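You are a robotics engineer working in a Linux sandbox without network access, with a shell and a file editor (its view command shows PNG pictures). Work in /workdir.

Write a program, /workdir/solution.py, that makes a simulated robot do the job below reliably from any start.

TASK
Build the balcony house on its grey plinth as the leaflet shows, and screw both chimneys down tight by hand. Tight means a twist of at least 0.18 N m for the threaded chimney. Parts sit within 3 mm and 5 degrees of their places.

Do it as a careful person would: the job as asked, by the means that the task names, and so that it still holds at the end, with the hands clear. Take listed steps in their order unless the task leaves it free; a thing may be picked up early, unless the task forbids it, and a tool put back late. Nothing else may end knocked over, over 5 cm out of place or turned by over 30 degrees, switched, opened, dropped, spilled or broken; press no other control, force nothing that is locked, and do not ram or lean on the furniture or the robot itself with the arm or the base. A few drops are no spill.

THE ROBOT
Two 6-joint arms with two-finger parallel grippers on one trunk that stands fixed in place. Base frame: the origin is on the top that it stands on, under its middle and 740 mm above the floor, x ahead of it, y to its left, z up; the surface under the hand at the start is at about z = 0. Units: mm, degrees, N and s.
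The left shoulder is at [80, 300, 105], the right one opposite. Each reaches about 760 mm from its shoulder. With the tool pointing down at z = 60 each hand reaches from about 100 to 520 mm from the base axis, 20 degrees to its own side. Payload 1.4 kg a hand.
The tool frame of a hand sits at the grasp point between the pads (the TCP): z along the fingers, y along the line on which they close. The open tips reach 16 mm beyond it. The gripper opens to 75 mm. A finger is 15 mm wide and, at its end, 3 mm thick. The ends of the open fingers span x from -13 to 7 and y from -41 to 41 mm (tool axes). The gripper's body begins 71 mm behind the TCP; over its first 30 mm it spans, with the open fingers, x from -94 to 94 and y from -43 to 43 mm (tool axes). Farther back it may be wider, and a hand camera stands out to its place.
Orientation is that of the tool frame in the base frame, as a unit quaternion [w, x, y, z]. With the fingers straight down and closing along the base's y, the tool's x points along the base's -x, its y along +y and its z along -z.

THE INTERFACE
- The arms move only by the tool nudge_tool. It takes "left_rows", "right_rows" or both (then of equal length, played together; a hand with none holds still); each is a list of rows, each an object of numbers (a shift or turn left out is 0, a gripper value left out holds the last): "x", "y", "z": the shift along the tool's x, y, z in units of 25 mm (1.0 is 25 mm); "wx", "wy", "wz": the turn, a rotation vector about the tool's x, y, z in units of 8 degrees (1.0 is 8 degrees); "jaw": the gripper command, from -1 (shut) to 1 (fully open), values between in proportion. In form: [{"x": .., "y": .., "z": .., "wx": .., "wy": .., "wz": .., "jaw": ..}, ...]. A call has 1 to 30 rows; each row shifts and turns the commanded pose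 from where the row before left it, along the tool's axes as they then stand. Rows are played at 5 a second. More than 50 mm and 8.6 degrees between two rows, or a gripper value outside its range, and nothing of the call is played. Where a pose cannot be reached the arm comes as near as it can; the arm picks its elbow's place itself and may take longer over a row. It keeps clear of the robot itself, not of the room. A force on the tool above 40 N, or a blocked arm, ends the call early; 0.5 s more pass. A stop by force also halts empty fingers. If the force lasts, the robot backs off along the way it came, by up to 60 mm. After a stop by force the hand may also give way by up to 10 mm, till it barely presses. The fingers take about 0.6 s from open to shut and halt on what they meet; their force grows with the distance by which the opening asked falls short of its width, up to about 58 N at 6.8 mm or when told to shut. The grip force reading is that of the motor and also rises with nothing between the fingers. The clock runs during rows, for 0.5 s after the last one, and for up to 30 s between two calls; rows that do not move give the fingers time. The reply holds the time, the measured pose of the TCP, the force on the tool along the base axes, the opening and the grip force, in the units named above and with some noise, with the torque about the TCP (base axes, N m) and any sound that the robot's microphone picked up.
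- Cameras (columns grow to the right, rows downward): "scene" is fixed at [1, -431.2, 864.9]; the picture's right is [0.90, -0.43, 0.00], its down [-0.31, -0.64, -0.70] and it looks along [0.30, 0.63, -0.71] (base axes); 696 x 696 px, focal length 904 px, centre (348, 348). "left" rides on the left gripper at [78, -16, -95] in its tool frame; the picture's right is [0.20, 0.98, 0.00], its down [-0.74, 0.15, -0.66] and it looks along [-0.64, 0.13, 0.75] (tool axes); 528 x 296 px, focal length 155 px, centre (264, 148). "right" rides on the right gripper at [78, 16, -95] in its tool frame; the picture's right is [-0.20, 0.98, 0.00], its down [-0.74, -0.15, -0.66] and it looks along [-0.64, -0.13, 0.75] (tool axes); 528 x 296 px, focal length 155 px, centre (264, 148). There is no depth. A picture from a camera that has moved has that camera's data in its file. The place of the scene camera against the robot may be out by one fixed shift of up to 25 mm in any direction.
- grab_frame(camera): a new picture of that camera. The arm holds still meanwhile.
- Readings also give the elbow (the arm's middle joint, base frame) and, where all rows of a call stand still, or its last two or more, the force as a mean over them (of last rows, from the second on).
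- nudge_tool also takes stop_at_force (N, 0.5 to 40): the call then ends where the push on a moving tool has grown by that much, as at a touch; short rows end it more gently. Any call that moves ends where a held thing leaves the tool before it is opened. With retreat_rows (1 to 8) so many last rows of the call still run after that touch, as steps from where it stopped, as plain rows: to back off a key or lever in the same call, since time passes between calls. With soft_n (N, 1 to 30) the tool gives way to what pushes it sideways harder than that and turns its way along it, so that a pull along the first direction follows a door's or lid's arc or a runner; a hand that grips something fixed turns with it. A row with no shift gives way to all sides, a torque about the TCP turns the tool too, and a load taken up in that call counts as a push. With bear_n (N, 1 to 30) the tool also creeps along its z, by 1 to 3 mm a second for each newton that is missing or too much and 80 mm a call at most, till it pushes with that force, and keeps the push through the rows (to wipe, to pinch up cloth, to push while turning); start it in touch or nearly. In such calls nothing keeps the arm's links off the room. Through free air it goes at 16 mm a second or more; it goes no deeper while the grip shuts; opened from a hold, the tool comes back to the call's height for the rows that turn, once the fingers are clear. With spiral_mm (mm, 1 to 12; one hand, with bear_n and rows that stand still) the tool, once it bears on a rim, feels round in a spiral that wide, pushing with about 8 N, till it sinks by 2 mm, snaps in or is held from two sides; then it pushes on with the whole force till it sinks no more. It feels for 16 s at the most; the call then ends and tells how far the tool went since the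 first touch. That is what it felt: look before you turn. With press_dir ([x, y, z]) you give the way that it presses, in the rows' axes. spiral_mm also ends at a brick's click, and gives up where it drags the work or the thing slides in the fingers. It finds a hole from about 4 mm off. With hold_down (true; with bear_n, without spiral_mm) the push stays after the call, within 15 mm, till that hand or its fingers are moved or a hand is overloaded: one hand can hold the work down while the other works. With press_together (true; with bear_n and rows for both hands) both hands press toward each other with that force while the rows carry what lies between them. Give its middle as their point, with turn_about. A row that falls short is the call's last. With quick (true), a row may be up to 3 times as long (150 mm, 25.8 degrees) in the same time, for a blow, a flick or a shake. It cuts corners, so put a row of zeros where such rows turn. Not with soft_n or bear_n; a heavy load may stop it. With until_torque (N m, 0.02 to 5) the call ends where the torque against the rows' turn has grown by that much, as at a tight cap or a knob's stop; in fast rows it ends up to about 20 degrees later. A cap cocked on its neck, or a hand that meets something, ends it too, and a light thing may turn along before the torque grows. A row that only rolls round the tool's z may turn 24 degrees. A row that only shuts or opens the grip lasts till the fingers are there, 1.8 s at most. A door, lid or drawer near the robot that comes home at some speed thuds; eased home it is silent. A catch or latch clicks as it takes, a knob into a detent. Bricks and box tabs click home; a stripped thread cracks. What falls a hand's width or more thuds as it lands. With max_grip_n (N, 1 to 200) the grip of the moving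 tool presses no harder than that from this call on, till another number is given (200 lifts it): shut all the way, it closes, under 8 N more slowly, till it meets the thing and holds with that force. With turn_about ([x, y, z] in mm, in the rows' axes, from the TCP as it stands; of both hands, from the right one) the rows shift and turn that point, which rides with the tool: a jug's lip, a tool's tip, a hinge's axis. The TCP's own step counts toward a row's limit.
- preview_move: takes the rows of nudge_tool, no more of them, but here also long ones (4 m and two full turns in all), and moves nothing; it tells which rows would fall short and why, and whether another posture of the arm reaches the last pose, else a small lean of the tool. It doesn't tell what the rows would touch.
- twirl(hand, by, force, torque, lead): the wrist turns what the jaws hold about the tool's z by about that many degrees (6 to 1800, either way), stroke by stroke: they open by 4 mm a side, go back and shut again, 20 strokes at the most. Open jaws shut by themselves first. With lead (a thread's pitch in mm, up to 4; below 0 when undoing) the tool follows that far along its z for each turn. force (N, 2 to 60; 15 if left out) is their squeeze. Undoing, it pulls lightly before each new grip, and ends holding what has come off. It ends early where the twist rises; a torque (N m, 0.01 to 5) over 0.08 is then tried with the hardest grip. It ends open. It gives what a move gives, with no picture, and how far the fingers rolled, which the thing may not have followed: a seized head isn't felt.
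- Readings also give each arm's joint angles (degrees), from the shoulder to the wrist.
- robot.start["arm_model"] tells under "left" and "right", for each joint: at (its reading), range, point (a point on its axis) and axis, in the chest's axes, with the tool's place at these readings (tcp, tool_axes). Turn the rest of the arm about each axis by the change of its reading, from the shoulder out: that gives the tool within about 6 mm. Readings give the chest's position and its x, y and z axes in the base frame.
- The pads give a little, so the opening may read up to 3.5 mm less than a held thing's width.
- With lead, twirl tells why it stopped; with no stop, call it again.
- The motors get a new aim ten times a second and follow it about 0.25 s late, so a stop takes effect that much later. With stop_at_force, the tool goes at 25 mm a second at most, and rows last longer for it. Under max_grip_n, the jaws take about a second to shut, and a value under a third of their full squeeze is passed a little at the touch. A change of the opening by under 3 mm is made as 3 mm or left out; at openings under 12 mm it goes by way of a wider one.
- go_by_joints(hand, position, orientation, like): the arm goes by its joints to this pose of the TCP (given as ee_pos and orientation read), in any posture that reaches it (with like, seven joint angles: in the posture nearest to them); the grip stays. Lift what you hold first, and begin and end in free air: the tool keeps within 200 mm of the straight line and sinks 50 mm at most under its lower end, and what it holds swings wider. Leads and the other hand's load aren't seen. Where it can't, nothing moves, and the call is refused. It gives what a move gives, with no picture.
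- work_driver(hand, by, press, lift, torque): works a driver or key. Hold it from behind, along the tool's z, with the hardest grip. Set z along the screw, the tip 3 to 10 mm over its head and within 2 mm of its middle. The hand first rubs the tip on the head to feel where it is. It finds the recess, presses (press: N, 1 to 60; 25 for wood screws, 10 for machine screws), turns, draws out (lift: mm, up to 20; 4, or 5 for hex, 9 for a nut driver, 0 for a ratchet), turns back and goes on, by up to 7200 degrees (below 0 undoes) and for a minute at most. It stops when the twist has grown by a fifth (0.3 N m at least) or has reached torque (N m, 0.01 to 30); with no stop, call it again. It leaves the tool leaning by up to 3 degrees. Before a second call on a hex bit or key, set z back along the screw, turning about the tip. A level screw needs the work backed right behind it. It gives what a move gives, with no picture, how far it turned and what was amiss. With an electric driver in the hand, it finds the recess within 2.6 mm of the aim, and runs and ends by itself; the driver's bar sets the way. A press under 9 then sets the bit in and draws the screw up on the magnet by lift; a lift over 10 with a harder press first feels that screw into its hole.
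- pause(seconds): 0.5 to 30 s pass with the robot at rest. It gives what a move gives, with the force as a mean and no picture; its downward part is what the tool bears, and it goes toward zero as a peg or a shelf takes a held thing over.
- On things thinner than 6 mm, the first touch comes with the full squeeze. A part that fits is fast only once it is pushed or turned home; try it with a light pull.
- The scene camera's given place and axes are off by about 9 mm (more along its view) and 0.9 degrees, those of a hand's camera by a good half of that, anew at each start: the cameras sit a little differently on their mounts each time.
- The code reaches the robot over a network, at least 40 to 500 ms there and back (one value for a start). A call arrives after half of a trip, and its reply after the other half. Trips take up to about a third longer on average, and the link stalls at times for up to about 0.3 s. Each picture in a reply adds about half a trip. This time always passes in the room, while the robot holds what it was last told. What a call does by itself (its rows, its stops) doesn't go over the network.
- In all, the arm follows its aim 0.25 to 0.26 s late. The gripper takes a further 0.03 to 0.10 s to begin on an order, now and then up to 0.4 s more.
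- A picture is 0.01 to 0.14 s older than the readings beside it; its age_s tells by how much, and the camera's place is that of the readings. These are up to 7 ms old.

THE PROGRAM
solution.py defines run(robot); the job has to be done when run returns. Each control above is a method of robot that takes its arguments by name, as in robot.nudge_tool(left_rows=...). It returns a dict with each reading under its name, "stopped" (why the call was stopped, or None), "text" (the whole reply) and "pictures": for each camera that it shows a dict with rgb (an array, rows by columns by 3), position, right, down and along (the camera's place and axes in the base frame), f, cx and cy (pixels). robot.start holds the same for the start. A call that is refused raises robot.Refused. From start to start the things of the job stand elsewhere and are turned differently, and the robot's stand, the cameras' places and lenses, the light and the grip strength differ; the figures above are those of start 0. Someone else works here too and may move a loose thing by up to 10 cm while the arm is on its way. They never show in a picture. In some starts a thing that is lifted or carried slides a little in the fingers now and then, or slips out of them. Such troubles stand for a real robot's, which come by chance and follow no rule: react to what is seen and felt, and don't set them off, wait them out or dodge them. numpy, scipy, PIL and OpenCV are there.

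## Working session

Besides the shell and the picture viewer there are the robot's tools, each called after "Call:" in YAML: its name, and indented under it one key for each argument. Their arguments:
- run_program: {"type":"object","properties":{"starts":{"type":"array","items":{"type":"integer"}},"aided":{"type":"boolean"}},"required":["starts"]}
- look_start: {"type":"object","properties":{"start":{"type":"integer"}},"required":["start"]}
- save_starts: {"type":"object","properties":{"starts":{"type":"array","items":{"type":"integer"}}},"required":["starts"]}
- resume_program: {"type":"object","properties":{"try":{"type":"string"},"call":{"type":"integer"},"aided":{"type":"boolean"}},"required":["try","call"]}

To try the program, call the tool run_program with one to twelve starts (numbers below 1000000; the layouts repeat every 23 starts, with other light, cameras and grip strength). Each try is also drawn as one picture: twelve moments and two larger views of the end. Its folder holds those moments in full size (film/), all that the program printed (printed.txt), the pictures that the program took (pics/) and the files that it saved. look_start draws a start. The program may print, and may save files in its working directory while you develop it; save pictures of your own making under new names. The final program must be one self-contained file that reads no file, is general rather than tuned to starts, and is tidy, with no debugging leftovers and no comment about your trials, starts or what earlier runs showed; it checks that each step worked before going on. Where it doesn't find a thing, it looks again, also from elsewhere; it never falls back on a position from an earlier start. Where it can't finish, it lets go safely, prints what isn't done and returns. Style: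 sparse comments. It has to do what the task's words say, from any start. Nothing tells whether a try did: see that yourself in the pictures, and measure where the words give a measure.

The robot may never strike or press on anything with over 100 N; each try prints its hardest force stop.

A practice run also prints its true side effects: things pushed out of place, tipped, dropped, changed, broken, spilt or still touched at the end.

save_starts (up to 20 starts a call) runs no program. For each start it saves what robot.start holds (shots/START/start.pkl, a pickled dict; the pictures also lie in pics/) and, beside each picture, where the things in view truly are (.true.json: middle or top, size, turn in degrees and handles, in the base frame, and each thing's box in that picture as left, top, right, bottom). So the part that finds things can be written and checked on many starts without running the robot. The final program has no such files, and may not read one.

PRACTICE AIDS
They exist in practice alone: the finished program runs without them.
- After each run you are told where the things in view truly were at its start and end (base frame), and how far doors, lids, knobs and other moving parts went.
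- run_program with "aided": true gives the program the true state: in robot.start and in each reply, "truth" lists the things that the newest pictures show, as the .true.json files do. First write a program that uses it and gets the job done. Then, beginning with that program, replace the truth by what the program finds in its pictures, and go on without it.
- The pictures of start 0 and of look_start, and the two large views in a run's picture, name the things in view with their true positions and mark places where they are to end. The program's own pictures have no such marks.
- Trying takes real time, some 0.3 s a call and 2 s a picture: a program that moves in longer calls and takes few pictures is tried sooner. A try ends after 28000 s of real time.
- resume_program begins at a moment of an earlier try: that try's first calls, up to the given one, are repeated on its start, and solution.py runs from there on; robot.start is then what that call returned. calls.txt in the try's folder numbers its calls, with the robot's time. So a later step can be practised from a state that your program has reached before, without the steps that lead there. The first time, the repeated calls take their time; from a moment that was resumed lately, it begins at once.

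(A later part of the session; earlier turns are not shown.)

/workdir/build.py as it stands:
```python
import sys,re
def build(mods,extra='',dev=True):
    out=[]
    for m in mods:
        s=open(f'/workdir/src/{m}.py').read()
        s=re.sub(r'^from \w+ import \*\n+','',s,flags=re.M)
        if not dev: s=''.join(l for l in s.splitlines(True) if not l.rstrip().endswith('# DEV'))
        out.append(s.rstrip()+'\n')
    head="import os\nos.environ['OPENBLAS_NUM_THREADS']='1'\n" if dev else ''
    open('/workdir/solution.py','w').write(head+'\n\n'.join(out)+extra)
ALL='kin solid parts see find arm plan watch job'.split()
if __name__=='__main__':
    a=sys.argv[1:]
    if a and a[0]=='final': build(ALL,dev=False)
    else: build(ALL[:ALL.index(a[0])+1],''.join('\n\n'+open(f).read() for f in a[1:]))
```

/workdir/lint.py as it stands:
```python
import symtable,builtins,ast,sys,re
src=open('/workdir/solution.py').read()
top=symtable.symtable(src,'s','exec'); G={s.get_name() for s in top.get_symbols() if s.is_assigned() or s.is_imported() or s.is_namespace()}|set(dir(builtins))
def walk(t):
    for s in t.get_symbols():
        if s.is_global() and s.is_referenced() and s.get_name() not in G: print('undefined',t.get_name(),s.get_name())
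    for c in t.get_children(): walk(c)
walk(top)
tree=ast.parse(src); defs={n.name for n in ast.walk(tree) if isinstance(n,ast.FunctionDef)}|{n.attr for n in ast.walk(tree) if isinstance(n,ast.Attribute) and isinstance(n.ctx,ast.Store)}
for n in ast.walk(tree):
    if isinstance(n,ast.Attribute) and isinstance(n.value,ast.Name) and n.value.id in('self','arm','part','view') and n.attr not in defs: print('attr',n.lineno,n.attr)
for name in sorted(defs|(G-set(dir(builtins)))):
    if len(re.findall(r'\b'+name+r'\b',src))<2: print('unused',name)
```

Call:
run_program:
  starts: [8,31,54,77,100]
  aided: true

```text
start 8: the program ran to its end; ended at 417 s after 185 calls; force stops 0; side effects: none; picture: runs/030_start8/film.png
truly, at the start (base frame, mm): house plinth middle [412.0, 193.0, 106.0], turned -103.0 degrees; ground storey middle [275.0, 684.0, 35.0], turned 70.0 degrees; balcony floor middle [193.0, 438.0, 9.0], turned 67.0 degrees; upper storey middle [433.0, 419.0, 36.0], turned -94.0 degrees; tiled roof middle [546.0, 519.0, 18.0], turned -101.0 degrees; house door middle [430.0, -5.0, 38.0], turned -90.0 degrees; balcony shutter middle [430.0, 53.0, 38.0], turned -90.0 degrees; balcony shutter middle [430.0, -63.0, 38.0], turned -90.0 degrees; baluster middle [306.0, -124.0, 20.0], turned -75.0 degrees; baluster middle [292.0, 190.0, 20.0], turned 43.0 degrees; baluster middle [294.0, 90.0, 20.0], turned -150.0 degrees; baluster middle [241.0, 30.0, 20.0], turned -111.0 degrees; handrail middle [211.0, 207.0, 6.0], turned 77.0 degrees; threaded chimney middle [137.0, 309.0, 15.0], turned 75.0 degrees; threaded chimney middle [282.0, 145.0, 15.0], turned 173.0 degrees; bus bumper middle [407.0, -286.0, 7.0], turned -90.0 degrees
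truly, at the end (base frame, mm): house plinth middle [412.0, 193.0, 106.0], turned -103.0 degrees; ground storey middle [275.0, 684.0, 35.0], turned 70.0 degrees; balcony floor middle [193.0, 438.0, 9.0], turned 67.0 degrees; upper storey middle [433.0, 419.0, 36.0], turned -94.0 degrees; tiled roof middle [546.0, 519.0, 18.0], turned -101.0 degrees; house door middle [430.0, -5.0, 38.0], turned -90.0 degrees; balcony shutter middle [430.0, 53.0, 38.0], turned -90.0 degrees; balcony shutter middle [430.0, -63.0, 38.0], turned -90.0 degrees; baluster middle [306.0, -124.0, 20.0], turned -75.0 degrees; baluster middle [292.0, 190.0, 20.0], turned 43.0 degrees; baluster middle [294.0, 90.0, 20.0], turned -150.0 degrees; baluster middle [241.0, 30.0, 20.0], turned -111.0 degrees; handrail middle [211.0, 207.0, 6.0], turned 77.0 degrees; threaded chimney middle [227.0, -39.0, 15.0], turned -6.0 degrees; threaded chimney middle [282.0, 145.0, 15.0], turned 173.0 degrees; bus bonnet middle [222.0, -205.0, 14.0], turned -90.0 degrees
Setback: the chimney is not where it was

start 31: the program ran to its end; ended at 276 s after 125 calls; force stops 0; side effects: none; picture: runs/030_start31/film.png
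truly, at the start (base frame, mm): house plinth middle [412.0, 193.0, 106.0], turned -103.0 degrees; ground storey middle [275.0, 684.0, 35.0], turned 70.0 degrees; balcony floor middle [193.0, 438.0, 9.0], turned 67.0 degrees; upper storey middle [433.0, 419.0, 36.0], turned -94.0 degrees; tiled roof middle [546.0, 519.0, 18.0], turned -101.0 degrees; house door middle [430.0, -5.0, 38.0], turned -90.0 degrees; balcony shutter middle [430.0, 53.0, 38.0], turned -90.0 degrees; balcony shutter middle [430.0, -63.0, 38.0], turned -90.0 degrees; baluster middle [306.0, -124.0, 20.0], turned -75.0 degrees; baluster middle [292.0, 190.0, 20.0], turned 43.0 degrees; baluster middle [294.0, 90.0, 20.0], turned -150.0 degrees; baluster middle [241.0, 30.0, 20.0], turned -111.0 degrees; handrail middle [211.0, 207.0, 6.0], turned 77.0 degrees; threaded chimney middle [137.0, 309.0, 15.0], turned 75.0 degrees; threaded chimney middle [282.0, 145.0, 15.0], turned 173.0 degrees; bus bumper middle [407.0, -286.0, 7.0], turned -90.0 degrees
truly, at the end (base frame, mm): house plinth middle [412.0, 193.0, 106.0], turned -103.0 degrees; ground storey middle [275.0, 684.0, 35.0], turned 70.0 degrees; balcony floor middle [193.0, 438.0, 9.0], turned 67.0 degrees; upper storey middle [433.0, 419.0, 36.0], turned -94.0 degrees; tiled roof middle [546.0, 519.0, 18.0], turned -101.0 degrees; house door middle [430.0, -5.0, 38.0], turned -90.0 degrees; balcony shutter middle [430.0, 53.0, 38.0], turned -90.0 degrees; baluster middle [306.0, -124.0, 20.0], turned -75.0 degrees; baluster middle [292.0, 190.0, 20.0], turned 43.0 degrees; baluster middle [294.0, 90.0, 20.0], turned -150.0 degrees; baluster middle [241.0, 30.0, 20.0], turned -111.0 degrees; handrail middle [211.0, 207.0, 6.0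], turned 77.0 degrees; threaded chimney middle [118.0, 66.0, 15.0], turned 51.0 degrees; threaded chimney middle [282.0, 145.0, 15.0], turned 173.0 degrees; bus bonnet middle [222.0, -205.0, 14.0], turned -90.0 degrees; lacquer tin middle [490.0, 745.0, 31.0], turned -90.0 degrees
Setback: the chimney lay where it could not be gripped

start 54: the program ran to its end; ended at 181 s after 86 calls; force stops 0; side effects: none; picture: runs/030_start54/film.png
truly, at the start (base frame, mm): house plinth middle [412.0, 193.0, 106.0], turned -103.0 degrees; ground storey middle [275.0, 684.0, 35.0], turned 70.0 degrees; balcony floor middle [193.0, 438.0, 9.0], turned 67.0 degrees; upper storey middle [433.0, 419.0, 36.0], turned -94.0 degrees; tiled roof middle [546.0, 519.0, 18.0], turned -101.0 degrees; house door middle [430.0, -5.0, 38.0], turned -90.0 degrees; balcony shutter middle [430.0, 53.0, 38.0], turned -90.0 degrees; balcony shutter middle [430.0, -63.0, 38.0], turned -90.0 degrees; baluster middle [306.0, -124.0, 20.0], turned -75.0 degrees; baluster middle [292.0, 190.0, 20.0], turned 43.0 degrees; baluster middle [294.0, 90.0, 20.0], turned -150.0 degrees; baluster middle [241.0, 30.0, 20.0], turned -111.0 degrees; handrail middle [211.0, 207.0, 6.0], turned 77.0 degrees; threaded chimney middle [137.0, 309.0, 15.0], turned 75.0 degrees; threaded chimney middle [282.0, 145.0, 15.0], turned 173.0 degrees; bus bumper middle [407.0, -286.0, 7.0], turned -90.0 degrees
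truly, at the end (base frame, mm): house plinth middle [412.0, 193.0, 106.0], turned -103.0 degrees; ground storey middle [275.0, 684.0, 35.0], turned 70.0 degrees; balcony floor middle [193.0, 438.0, 9.0], turned 67.0 degrees; upper storey middle [433.0, 419.0, 36.0], turned -94.0 degrees; tiled roof middle [546.0, 519.0, 18.0], turned -101.0 degrees; house door middle [430.0, -5.0, 38.0], turned -90.0 degrees; balcony shutter middle [430.0, 53.0, 38.0], turned -90.0 degrees; balcony shutter middle [430.0, -63.0, 38.0], turned -90.0 degrees; baluster middle [292.0, 190.0, 20.0], turned 43.0 degrees; baluster middle [294.0, 90.0, 20.0], turned -150.0 degrees; baluster middle [241.0, 30.0, 20.0], turned -111.0 degrees; handrail middle [211.0, 207.0, 6.0], turned 77.0 degrees; threaded chimney middle [194.0, 587.0, 15.0], turned -168.0 degrees; threaded chimney middle [282.0, 145.0, 15.0], turned 173.0 degrees; lacquer tin middle [490.0, 745.0, 31.0], turned -90.0 degrees; lacquer tin middle [590.0, 730.0, 31.0], turned -90.0 degrees

start 77: the program ran to its end; ended at 259 s after 121 calls; force stops 0; side effects: none; picture: runs/030_start77/film.png
truly, at the start (base frame, mm): house plinth middle [412.0, 193.0, 106.0], turned -103.0 degrees; ground storey middle [275.0, 684.0, 35.0], turned 70.0 degrees; balcony floor middle [193.0, 438.0, 9.0], turned 67.0 degrees; upper storey middle [433.0, 419.0, 36.0], turned -94.0 degrees; tiled roof middle [546.0, 519.0, 18.0], turned -101.0 degrees; house door middle [430.0, -5.0, 38.0], turned -90.0 degrees; balcony shutter middle [430.0, 53.0, 38.0], turned -90.0 degrees; balcony shutter middle [430.0, -63.0, 38.0], turned -90.0 degrees; baluster middle [306.0, -124.0, 20.0], turned -75.0 degrees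; baluster middle [292.0, 190.0, 20.0], turned 43.0 degrees; baluster middle [294.0, 90.0, 20.0], turned -150.0 degrees; baluster middle [241.0, 30.0, 20.0], turned -111.0 degrees; handrail middle [211.0, 207.0, 6.0], turned 77.0 degrees; threaded chimney middle [137.0, 309.0, 15.0], turned 75.0 degrees; threaded chimney middle [282.0, 145.0, 15.0], turned 173.0 degrees; bus bumper middle [407.0, -286.0, 7.0], turned -90.0 degrees
truly, at the end (base frame, mm): house plinth middle [412.0, 193.0, 106.0], turned -103.0 degrees; ground storey middle [275.0, 684.0, 35.0], turned 70.0 degrees; balcony floor middle [193.0, 438.0, 9.0], turned 67.0 degrees; upper storey middle [433.0, 419.0, 36.0], turned -94.0 degrees; tiled roof middle [546.0, 519.0, 18.0], turned -101.0 degrees; balcony shutter middle [430.0, 53.0, 38.0], turned -90.0 degrees; balcony shutter middle [430.0, -63.0, 38.0], turned -90.0 degrees; baluster middle [306.0, -124.0, 20.0], turned -75.0 degrees; baluster middle [292.0, 190.0, 20.0], turned 43.0 degrees; baluster middle [294.0, 90.0, 20.0], turned -150.0 degrees; baluster middle [241.0, 30.0, 20.0], turned -111.0 degrees; handrail middle [211.0, 207.0, 6.0], turned 77.0 degrees; threaded chimney middle [130.0, 87.0, 15.0], turned 126.0 degrees; threaded chimney middle [282.0, 145.0, 15.0], turned 173.0 degrees; bus roof middle [380.0, -205.0, 13.0], turned 0.0 degrees; wheel set middle [317.0, -288.0, 20.0], turned -90.0 degrees
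Setback: the left arm fell short of its aim
Setback: the chimney is not where it was

start 100: the program ran to its end; ended at 164 s after 89 calls; force stops 0; side effects: none; picture: runs/030_start100/film.png
truly, at the start (base frame, mm): house plinth middle [412.0, 193.0, 106.0], turned -103.0 degrees; ground storey middle [275.0, 684.0, 35.0], turned 70.0 degrees; balcony floor middle [193.0, 438.0, 9.0], turned 67.0 degrees; upper storey middle [433.0, 419.0, 36.0], turned -94.0 degrees; tiled roof middle [546.0, 519.0, 18.0], turned -101.0 degrees; house door middle [430.0, -5.0, 38.0], turned -90.0 degrees; balcony shutter middle [430.0, 53.0, 38.0], turned -90.0 degrees; balcony shutter middle [430.0, -63.0, 38.0], turned -90.0 degrees; baluster middle [306.0, -124.0, 20.0], turned -75.0 degrees; baluster middle [292.0, 190.0, 20.0], turned 43.0 degrees; baluster middle [294.0, 90.0, 20.0], turned -150.0 degrees; baluster middle [241.0, 30.0, 20.0], turned -111.0 degrees; handrail middle [211.0, 207.0, 6.0], turned 77.0 degrees; threaded chimney middle [137.0, 309.0, 15.0], turned 75.0 degrees; threaded chimney middle [282.0, 145.0, 15.0], turned 173.0 degrees; bus bumper middle [407.0, -286.0, 7.0], turned -90.0 degrees
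truly, at the end (base frame, mm): house plinth middle [412.0, 193.0, 106.0], turned -103.0 degrees; ground storey middle [275.0, 684.0, 35.0], turned 70.0 degrees; balcony floor middle [193.0, 438.0, 9.0], turned 67.0 degrees; upper storey middle [433.0, 419.0, 36.0], turned -94.0 degrees; tiled roof middle [546.0, 519.0, 18.0], turned -101.0 degrees; house door middle [430.0, -5.0, 38.0], turned -90.0 degrees; balcony shutter middle [430.0, 53.0, 38.0], turned -90.0 degrees; balcony shutter middle [430.0, -63.0, 38.0], turned -90.0 degrees; baluster middle [292.0, 190.0, 20.0], turned 43.0 degrees; baluster middle [294.0, 90.0, 20.0], turned -150.0 degrees; baluster middle [241.0, 30.0, 20.0], turned -111.0 degrees; handrail middle [211.0, 207.0, 6.0], turned 77.0 degrees; threaded chimney middle [315.0, 449.0, 15.0], turned -171.0 degrees; threaded chimney middle [282.0, 145.0, 15.0], turned 173.0 degrees; lacquer tin middle [490.0, 745.0, 31.0], turned -90.0 degrees; lacquer tin middle [590.0, 730.0, 31.0], turned -90.0 degrees
```

```bash
cd /workdir && for s in 8 31 77 100; do echo "== $s"; sed -n '/calibrated/,$p' runs/030_start$s/log.txt | grep -v "^    \|vs truth\|File\|Traceback\|^  " | cut -c1-230; done
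```

```text
== 8
[137 327s cpu66] calibrated 25 [    0.8  13785.23] [] rms [0.18 0.2  0.19 0.06 0.05 0.05]
[137 327s cpu66] rest right 290.0
[137 327s cpu66] NEAR [('chimney', array([130.88, 308.62,  15.32]), 6.518701192229005, 0.9999999760672853)]
[137 327s cpu67] LEG chimney left [335.38 466.15] pinch [ 0.  0. 20.] lean 28.0 [ 2.   39.09  4.    0.  ]
[139 335s cpu67] refind chimney [-0.93 -0.54 -0.26 -0.   -0.01  0.54] [0.87 0.82] [ 0.86  0.91 43.15]
[141 336s cpu67] refind chimney [ 0.07 -0.1  -0.01 -0.   -0.    0.3 ] [0.04] [ 0.07  0.   57.62]
[141 336s cpu67] SETBACK the chimney is not where it was
[157 364s cpu68] house [0.06 0.   0.71 0.04 0.06 0.03] [0.74 0.74 0.74 0.74 0.74 0.74 0.74] [array([  0.77, 206.11]), array([0.48, 1.48]), array([  0.67, 113.25]), array([0., 0.]), array([  0.6 , 180.71]), array([  0.81, 464.24])]
[157 364s cpu70] sighted chimney 0.74 [156.73 222.93  16.71] [0. 0. 1.]
[166 386s cpu72] located chimney 0.74 [156.53 222.88  15.02] [-0. -0.  1.] 0.0 0
[166 386s cpu72] searched [130.02 307.98  25.  ] []
[166 386s cpu72] NEAR [('chimney', array([156.53, 222.88,  15.02]), -38.67549816596115, 1.0)]
[166 386s cpu72] LEG chimney right [221.48 -39.14] pinch [ 0.  0. 20.] lean 42.0 [ 1.   13.91  0.    0.  ]
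[170 402s cpu72] refind chimney [-0.27 -0.79  0.07  0.    0.03  0.26] [0.89 0.85] [ 0.89  0.82 73.19]
[172 404s cpu72] refind chimney [-0.08 -0.26 -0.02 -0.01 -0.   -0.21] [0.83] [ 0.83  0.86 71.67]
[174 405s cpu72] at grasp [-0.98  0.87 -1.26 -0.18 -0.04  0.05] [-0.85 -0.21  1.59]
[175 406s cpu72] shut 22.9 24.2 [-1.01 -0.32  1.48]
[177 408s cpu72] hold chimney [ 1.67 -0.03  0.8   0.15  0.25 -0.12] [2.1  1.42 1.51 1.57] [array([ 0.59, 68.46])]
[179 411s cpu72] hold chimney [ 1.75 -0.06  0.74  0.41  0.2  -0.12] [2.38] [array([ 0.72, 53.15])]
[181 413s cpu72] lower -2.5 [ 0.26 -0.15  3.4 ] [ 0.44 -0.27 -0.23] [-0.8 -1.   3.7]
[185 417s cpu73] refind chimney [ 2.9  -0.17  0.18 -0.02 -0.03 -0.57] [0.78 0.74] [ 0.78  0.81 70.7 ]
[185 417s cpu73] NEAR []
<run_path>.Enough: done

== 31
[69 160s cpu16] calibrated 25 [    0.84 13612.68] [] rms [0.13 0.12 0.16 0.05 0.03 0.05]
[69 160s cpu16] rest right 290.0
[69 160s cpu16] NEAR [('chimney', array([132.69, 308.27,  15.29]), 7.270844170620236, 0.9999998562736411)]
[69 160s cpu17] SHOVE chimney [132.69 308.27  15.29] [  29.   -102.99    0.  ] left [133.32 334.7   16.63] [-0.51 -0.22 -0.83]
[75 178s cpu17] SETBACK the chimney lay where it could not be gripped
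[91 210s cpu18] house [ 0.52  0.24  0.31 -0.    0.09  0.04] [0.77 0.77 0.77 0.77 0.77 0.77 0.77] [array([  0.72, 141.07]), array([  0.79, 102.62]), array([  0.72, 174.78]), array([ 0.66, 72.38]), array([ 0.66, 20.46]), array([  0.
[91 210s cpu19] sighted chimney 0.73 [139.1  232.96  14.62] [0.02 0.03 1.  ]
[99 232s cpu22] located chimney 0.69 [138.83 232.62  15.02] [ 0. -0.  1.] 0.0 0
[99 232s cpu22] searched [161.69 205.28  25.  ] []
[99 232s cpu22] NEAR [('chimney', array([138.83, 232.62,  15.02]), 75.32640642721964, 1.0000000000000002)]
[99 232s cpu22] LEG chimney right [115.17  63.29] pinch [ 0.  0. 20.] lean 42.0 [ 1.   15.56  0.    0.  ]
[104 251s cpu22] refind chimney [ 0.71  0.56  0.19  0.03 -0.03  0.53] [0.84 0.8 ] [ 0.84  0.64 70.15]
[107 254s cpu22] refind chimney [ 0.1  -0.32  0.16  0.02 -0.   -0.4 ] [0.72] [ 0.72  0.82 76.41]
[114 262s cpu22] at grasp [ 0.76  0.72 -0.28 -0.69  0.2  -0.  ] [-0.24 -1.02 -0.3 ]
[115 263s cpu22] shut 23.1 24.2 [0.   0.23 0.47]
[117 265s cpu22] hold chimney [ 0.24  0.03 -0.91  0.32  0.6  -0.14] [2.52] [array([ 0.78, 49.29])]
[119 268s cpu22] hold chimney [ 0.42  0.08 -1.41  0.6   0.29 -0.15] [2.57] [array([ 0.8 , 49.69])]
[121 271s cpu22] lower -2.5 [0.5  0.49 3.8 ] [ 0.47  0.11 -0.12] [0.  0.  2.8]
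[125 275s cpu22] refind chimney [ 2.   -1.35  0.21  0.   -0.03 -0.12] [0.84 0.79] [ 0.83  0.57 68.33]
[125 275s cpu22] NEAR []
<run_path>.Enough: done

== 77
[62 141s cpu17] calibrated 23 [    0.78 12799.84] [] rms [0.12 0.11 0.13 0.04 0.04 0.03]
[62 141s cpu17] rest right 290.0
[62 141s cpu17] NEAR [('chimney', array([133.73, 308.42,  15.28]), 6.582744639831693, 0.9999999232824632)]
[62 141s cpu18] SHOVE chimney [133.73 308.42  15.28] [ 17.36 -24.22   0.  ] left [120.85 337.85  17.67] [-0.25 -0.47 -0.85]
[63 148s cpu18] HEARD left hand out of reach, approached as far as the arm can: row 18 (row 18: the arm would meet the robot's body; short by 8.0 mm and 3.0 degrees)
[63 148s cpu18] SETBACK the left arm fell short of its aim
[70 160s cpu18] house [ 0.53  0.84  0.22  0.1   0.11 -0.01] [0.66 0.67 0.67 0.66] [array([  0.64, 218.92]), array([  0.59, 223.2 ]), array([  0.81, 141.63])]
[70 160s cpu18] NEAR [('chimney', array([133.73, 308.42,  15.28]), 6.582744639831693, 0.9999999232824632)]
[70 160s cpu18] LEG chimney left [348.87 404.79] pinch [ 0.  0. 20.] lean 21.0 [ 2.  37.5  4.   0. ]
[73 170s cpu18] refind chimney [-0.14  0.02 -0.21 -0.01 -0.01  0.19] [0.75 0.71] [ 0.75  0.87 56.08]
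[78 174s cpu18] refind chimney [ 0.05 -0.1   0.    0.   -0.    0.28] [0.02] [ 0.04  0.   60.52]
[78 174s cpu18] SETBACK the chimney is not where it was
[94 206s cpu19] house [-0.51 -0.37  0.44 -0.02  0.    0.03] [0.72 0.72 0.72 0.72 0.72 0.72 0.72] [array([ 0.41, 82.5 ]), array([ 0.6 , 88.24]), array([0., 0.]), array([  0.64, 234.3 ]), array([0., 0.]), array([  0.82, 480.39])]
[94 206s cpu21] sighted chimney 0.65 [160.85 226.51  16.22] [-0.  0.  1.]
[102 225s cpu23] located chimney 0.64 [161.01 226.63  15.02] [-0.  0.  1.] 0.0 0
[102 225s cpu23] searched [133.59 308.42  25.  ] []
[102 225s cpu23] NEAR [('chimney', array([161.01, 226.63,  15.02]), 113.46225522710591, 1.0)]
[102 225s cpu23] LEG chimney right [125.07  85.35] pinch [ 0.  0. 20.] lean 42.0 [ 1.   14.76  0.    0.  ]
[106 242s cpu24] refind chimney [ 0.53 -0.92  0.12 -0.02 -0.01 -0.55] [0.87 0.83] [ 0.87  0.81 62.12]
[108 244s cpu24] refind chimney [ 0.21  0.17  0.15  0.01 -0.02 -0.71] [0.7] [ 0.7   0.73 70.95]
[110 247s cpu24] at grasp [-0.93 -0.03 -1.04  0.06 -0.19  0.13] [ 0.03 -0.01  1.39]
[111 248s cpu24] shut 23.1 24.2 [0.42 0.16 1.12]
[113 249s cpu24] hold chimney [ 1.41  0.   -0.4  -0.16  0.52 -0.07] [2.03 1.62 1.46 1.32] [array([ 0.62, 50.84])]
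[115 252s cpu24] hold chimney [ 1.45 -0.08 -0.61  0.01  0.75 -0.08] [2.17] [array([ 0.7 , 43.92])]
[117 254s cpu24] lower -2.5 [0.66 0.34 3.59] [0.46 0.27 0.1 ] [-0.3 -0.7  1.5]
[121 258s cpu24] refind chimney [ 2.16 -1.36  0.17 -0.01 -0.03  0.12] [0.79 0.73] [ 0.77  0.84 64.47]
[121 258s cpu24] NEAR []
<run_path>.Enough: done

== 100
[65 131s cpu17] calibrated 23 [    0.86 13120.84] [] rms [0.15 0.11 0.18 0.04 0.04 0.05]
[65 131s cpu17] rest right 290.0
[65 131s cpu17] NEAR [('chimney', array([126.83, 308.32,  15.28]), 6.382149418636754, 0.999999908474362)]
[65 131s cpu17] LEG chimney left [304.88 446.92] pinch [ 0.  0. 20.] lean 21.0 [ 3.   45.99  6.    0.  ]
[68 142s cpu17] refind chimney [-0.59  0.43 -0.22 -0.02  0.02  0.63] [0.9  0.87] [ 0.91  0.98 46.38]
[72 145s cpu17] refind chimney [0.5  0.1  0.11 0.01 0.01 0.44] [0.91] [ 0.91  0.99 69.91]
[76 149s cpu17] at grasp [0.4  0.35 0.03 0.12 0.04 0.06] [-0.47  0.06  0.25]
[77 150s cpu17] shut 24.6 24.2 [-1.64  0.01  1.85]
[79 152s cpu17] hold chimney [ 2.57  0.34  0.67 -0.05 -2.82  0.2 ] [1.78 1.86 1.84] [array([ 0.64, 51.5 ])]
[82 157s cpu18] hold chimney [ 2.75  0.38  0.48  0.02 -2.91  0.19] [2.09 1.82] [array([ 0.67, 44.28])]
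[84 160s cpu18] lower -2.5 [-0.76 -2.17  6.6 ] [-0.73 -0.47 -0.09] [-1.8  0.1  4.8]
[89 163s cpu18] refind chimney [ 1.46 -2.12  0.01  0.01  0.    0.4 ] [0.86 0.82] [ 0.86  0.95 58.15]
[89 163s cpu18] NEAR []
<run_path>.Enough: done
```

```bash
cd /workdir && echo '{"clock":4000}' > cfg.json && python build.py final && python lint.py; cp solution.py old/solution_031.py; rm -rf old/src_031; cp -r src old/src_031; diff old/solution_028.py solution.py
```

```text
1180a1181
> UNDER_SHOULDER = 105.0
1326a1328
> FEET = [(shift(foot(hand)), np.array(half), radius) for hand in SIDE for half, radius in (((42, 100, 20), 0), ((0, 0, 60), 60))]
1332a1335,1344
> def from_feet(points):
>     return (points - np.where(points[..., 1:2] > 0, foot("left"), foot("right"))) * (1, 1, 0)
> 
> 
> def way_up(tools):
>     """Straight up, but slanting outward under an arm's shoulder."""
>     out = from_feet(tools[..., :3, 3])
>     return UP + unit(out) * ((UNDER_SHOULDER - norm(out)) / 60).clip(0, 0.7)[..., None]
> 
> 
1334,1336c1346,1348
<     """Tool poses drawn back as steeply as the plane of the fingers allows."""
<     across = tools[..., :3, 1]
<     return shift(distance * unit(UP - across * across[..., 2:])) @ tools
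---
>     """Tool poses drawn back as nearly along the way up as the plane of the fingers allows."""
>     across, way = tools[..., :3, 1], way_up(tools)
>     return shift(distance * unit(way - across * (across * way).sum(-1)[..., None])) @ tools
1359c1371,1372
<     twin, tilt, play = (np.array(column) for column in zip(*[(T, *way) for T in twins(name) for way in ways]))
---
>     turns = rz(np.arange(0, 360, 15)) if name == "chimney" and ways != SQUARELY else twins(name)
>     twin, tilt, play = (np.array(column) for column in zip(*[(T, *way) for T in turns for way in ways]))
1592,1593c1605
<         feet = [(shift(arm.foot), np.array([42, 100, 20]), 0) for arm in self.arms]
<         gap = gaps(points, 0, self.things([part]) + self.reserved + feet, 30)
---
>         gap = gaps(points, 0, self.things([part]) + self.reserved + FEET, 30)
1663c1675
<         room = np.array([gaps(points + share * slides[:, None], 0, others, 60) for share in np.linspace(0, 1, 9)])
---
>         room = np.array([gaps(points + share * slides[:, None], 0, others + FEET, 60) for share in np.linspace(0, 1, 9)])
1945c1957
<         merit, part = locate(name, part.middle, best_views(views, part.middle, 7), self.parts, duds, part)
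---
>         merit, part = locate(name, part.middle, best_views(views, part.middle, 7) or views[-1:], self.parts, duds, part)
2081c2093
<         arm.line(raised(arm.tool, CARRY_HEIGHT + 2), 10)
---
>         arm.line(shift((CARRY_HEIGHT + 2) * way_up(arm.tool)) @ arm.tool, 10)
```

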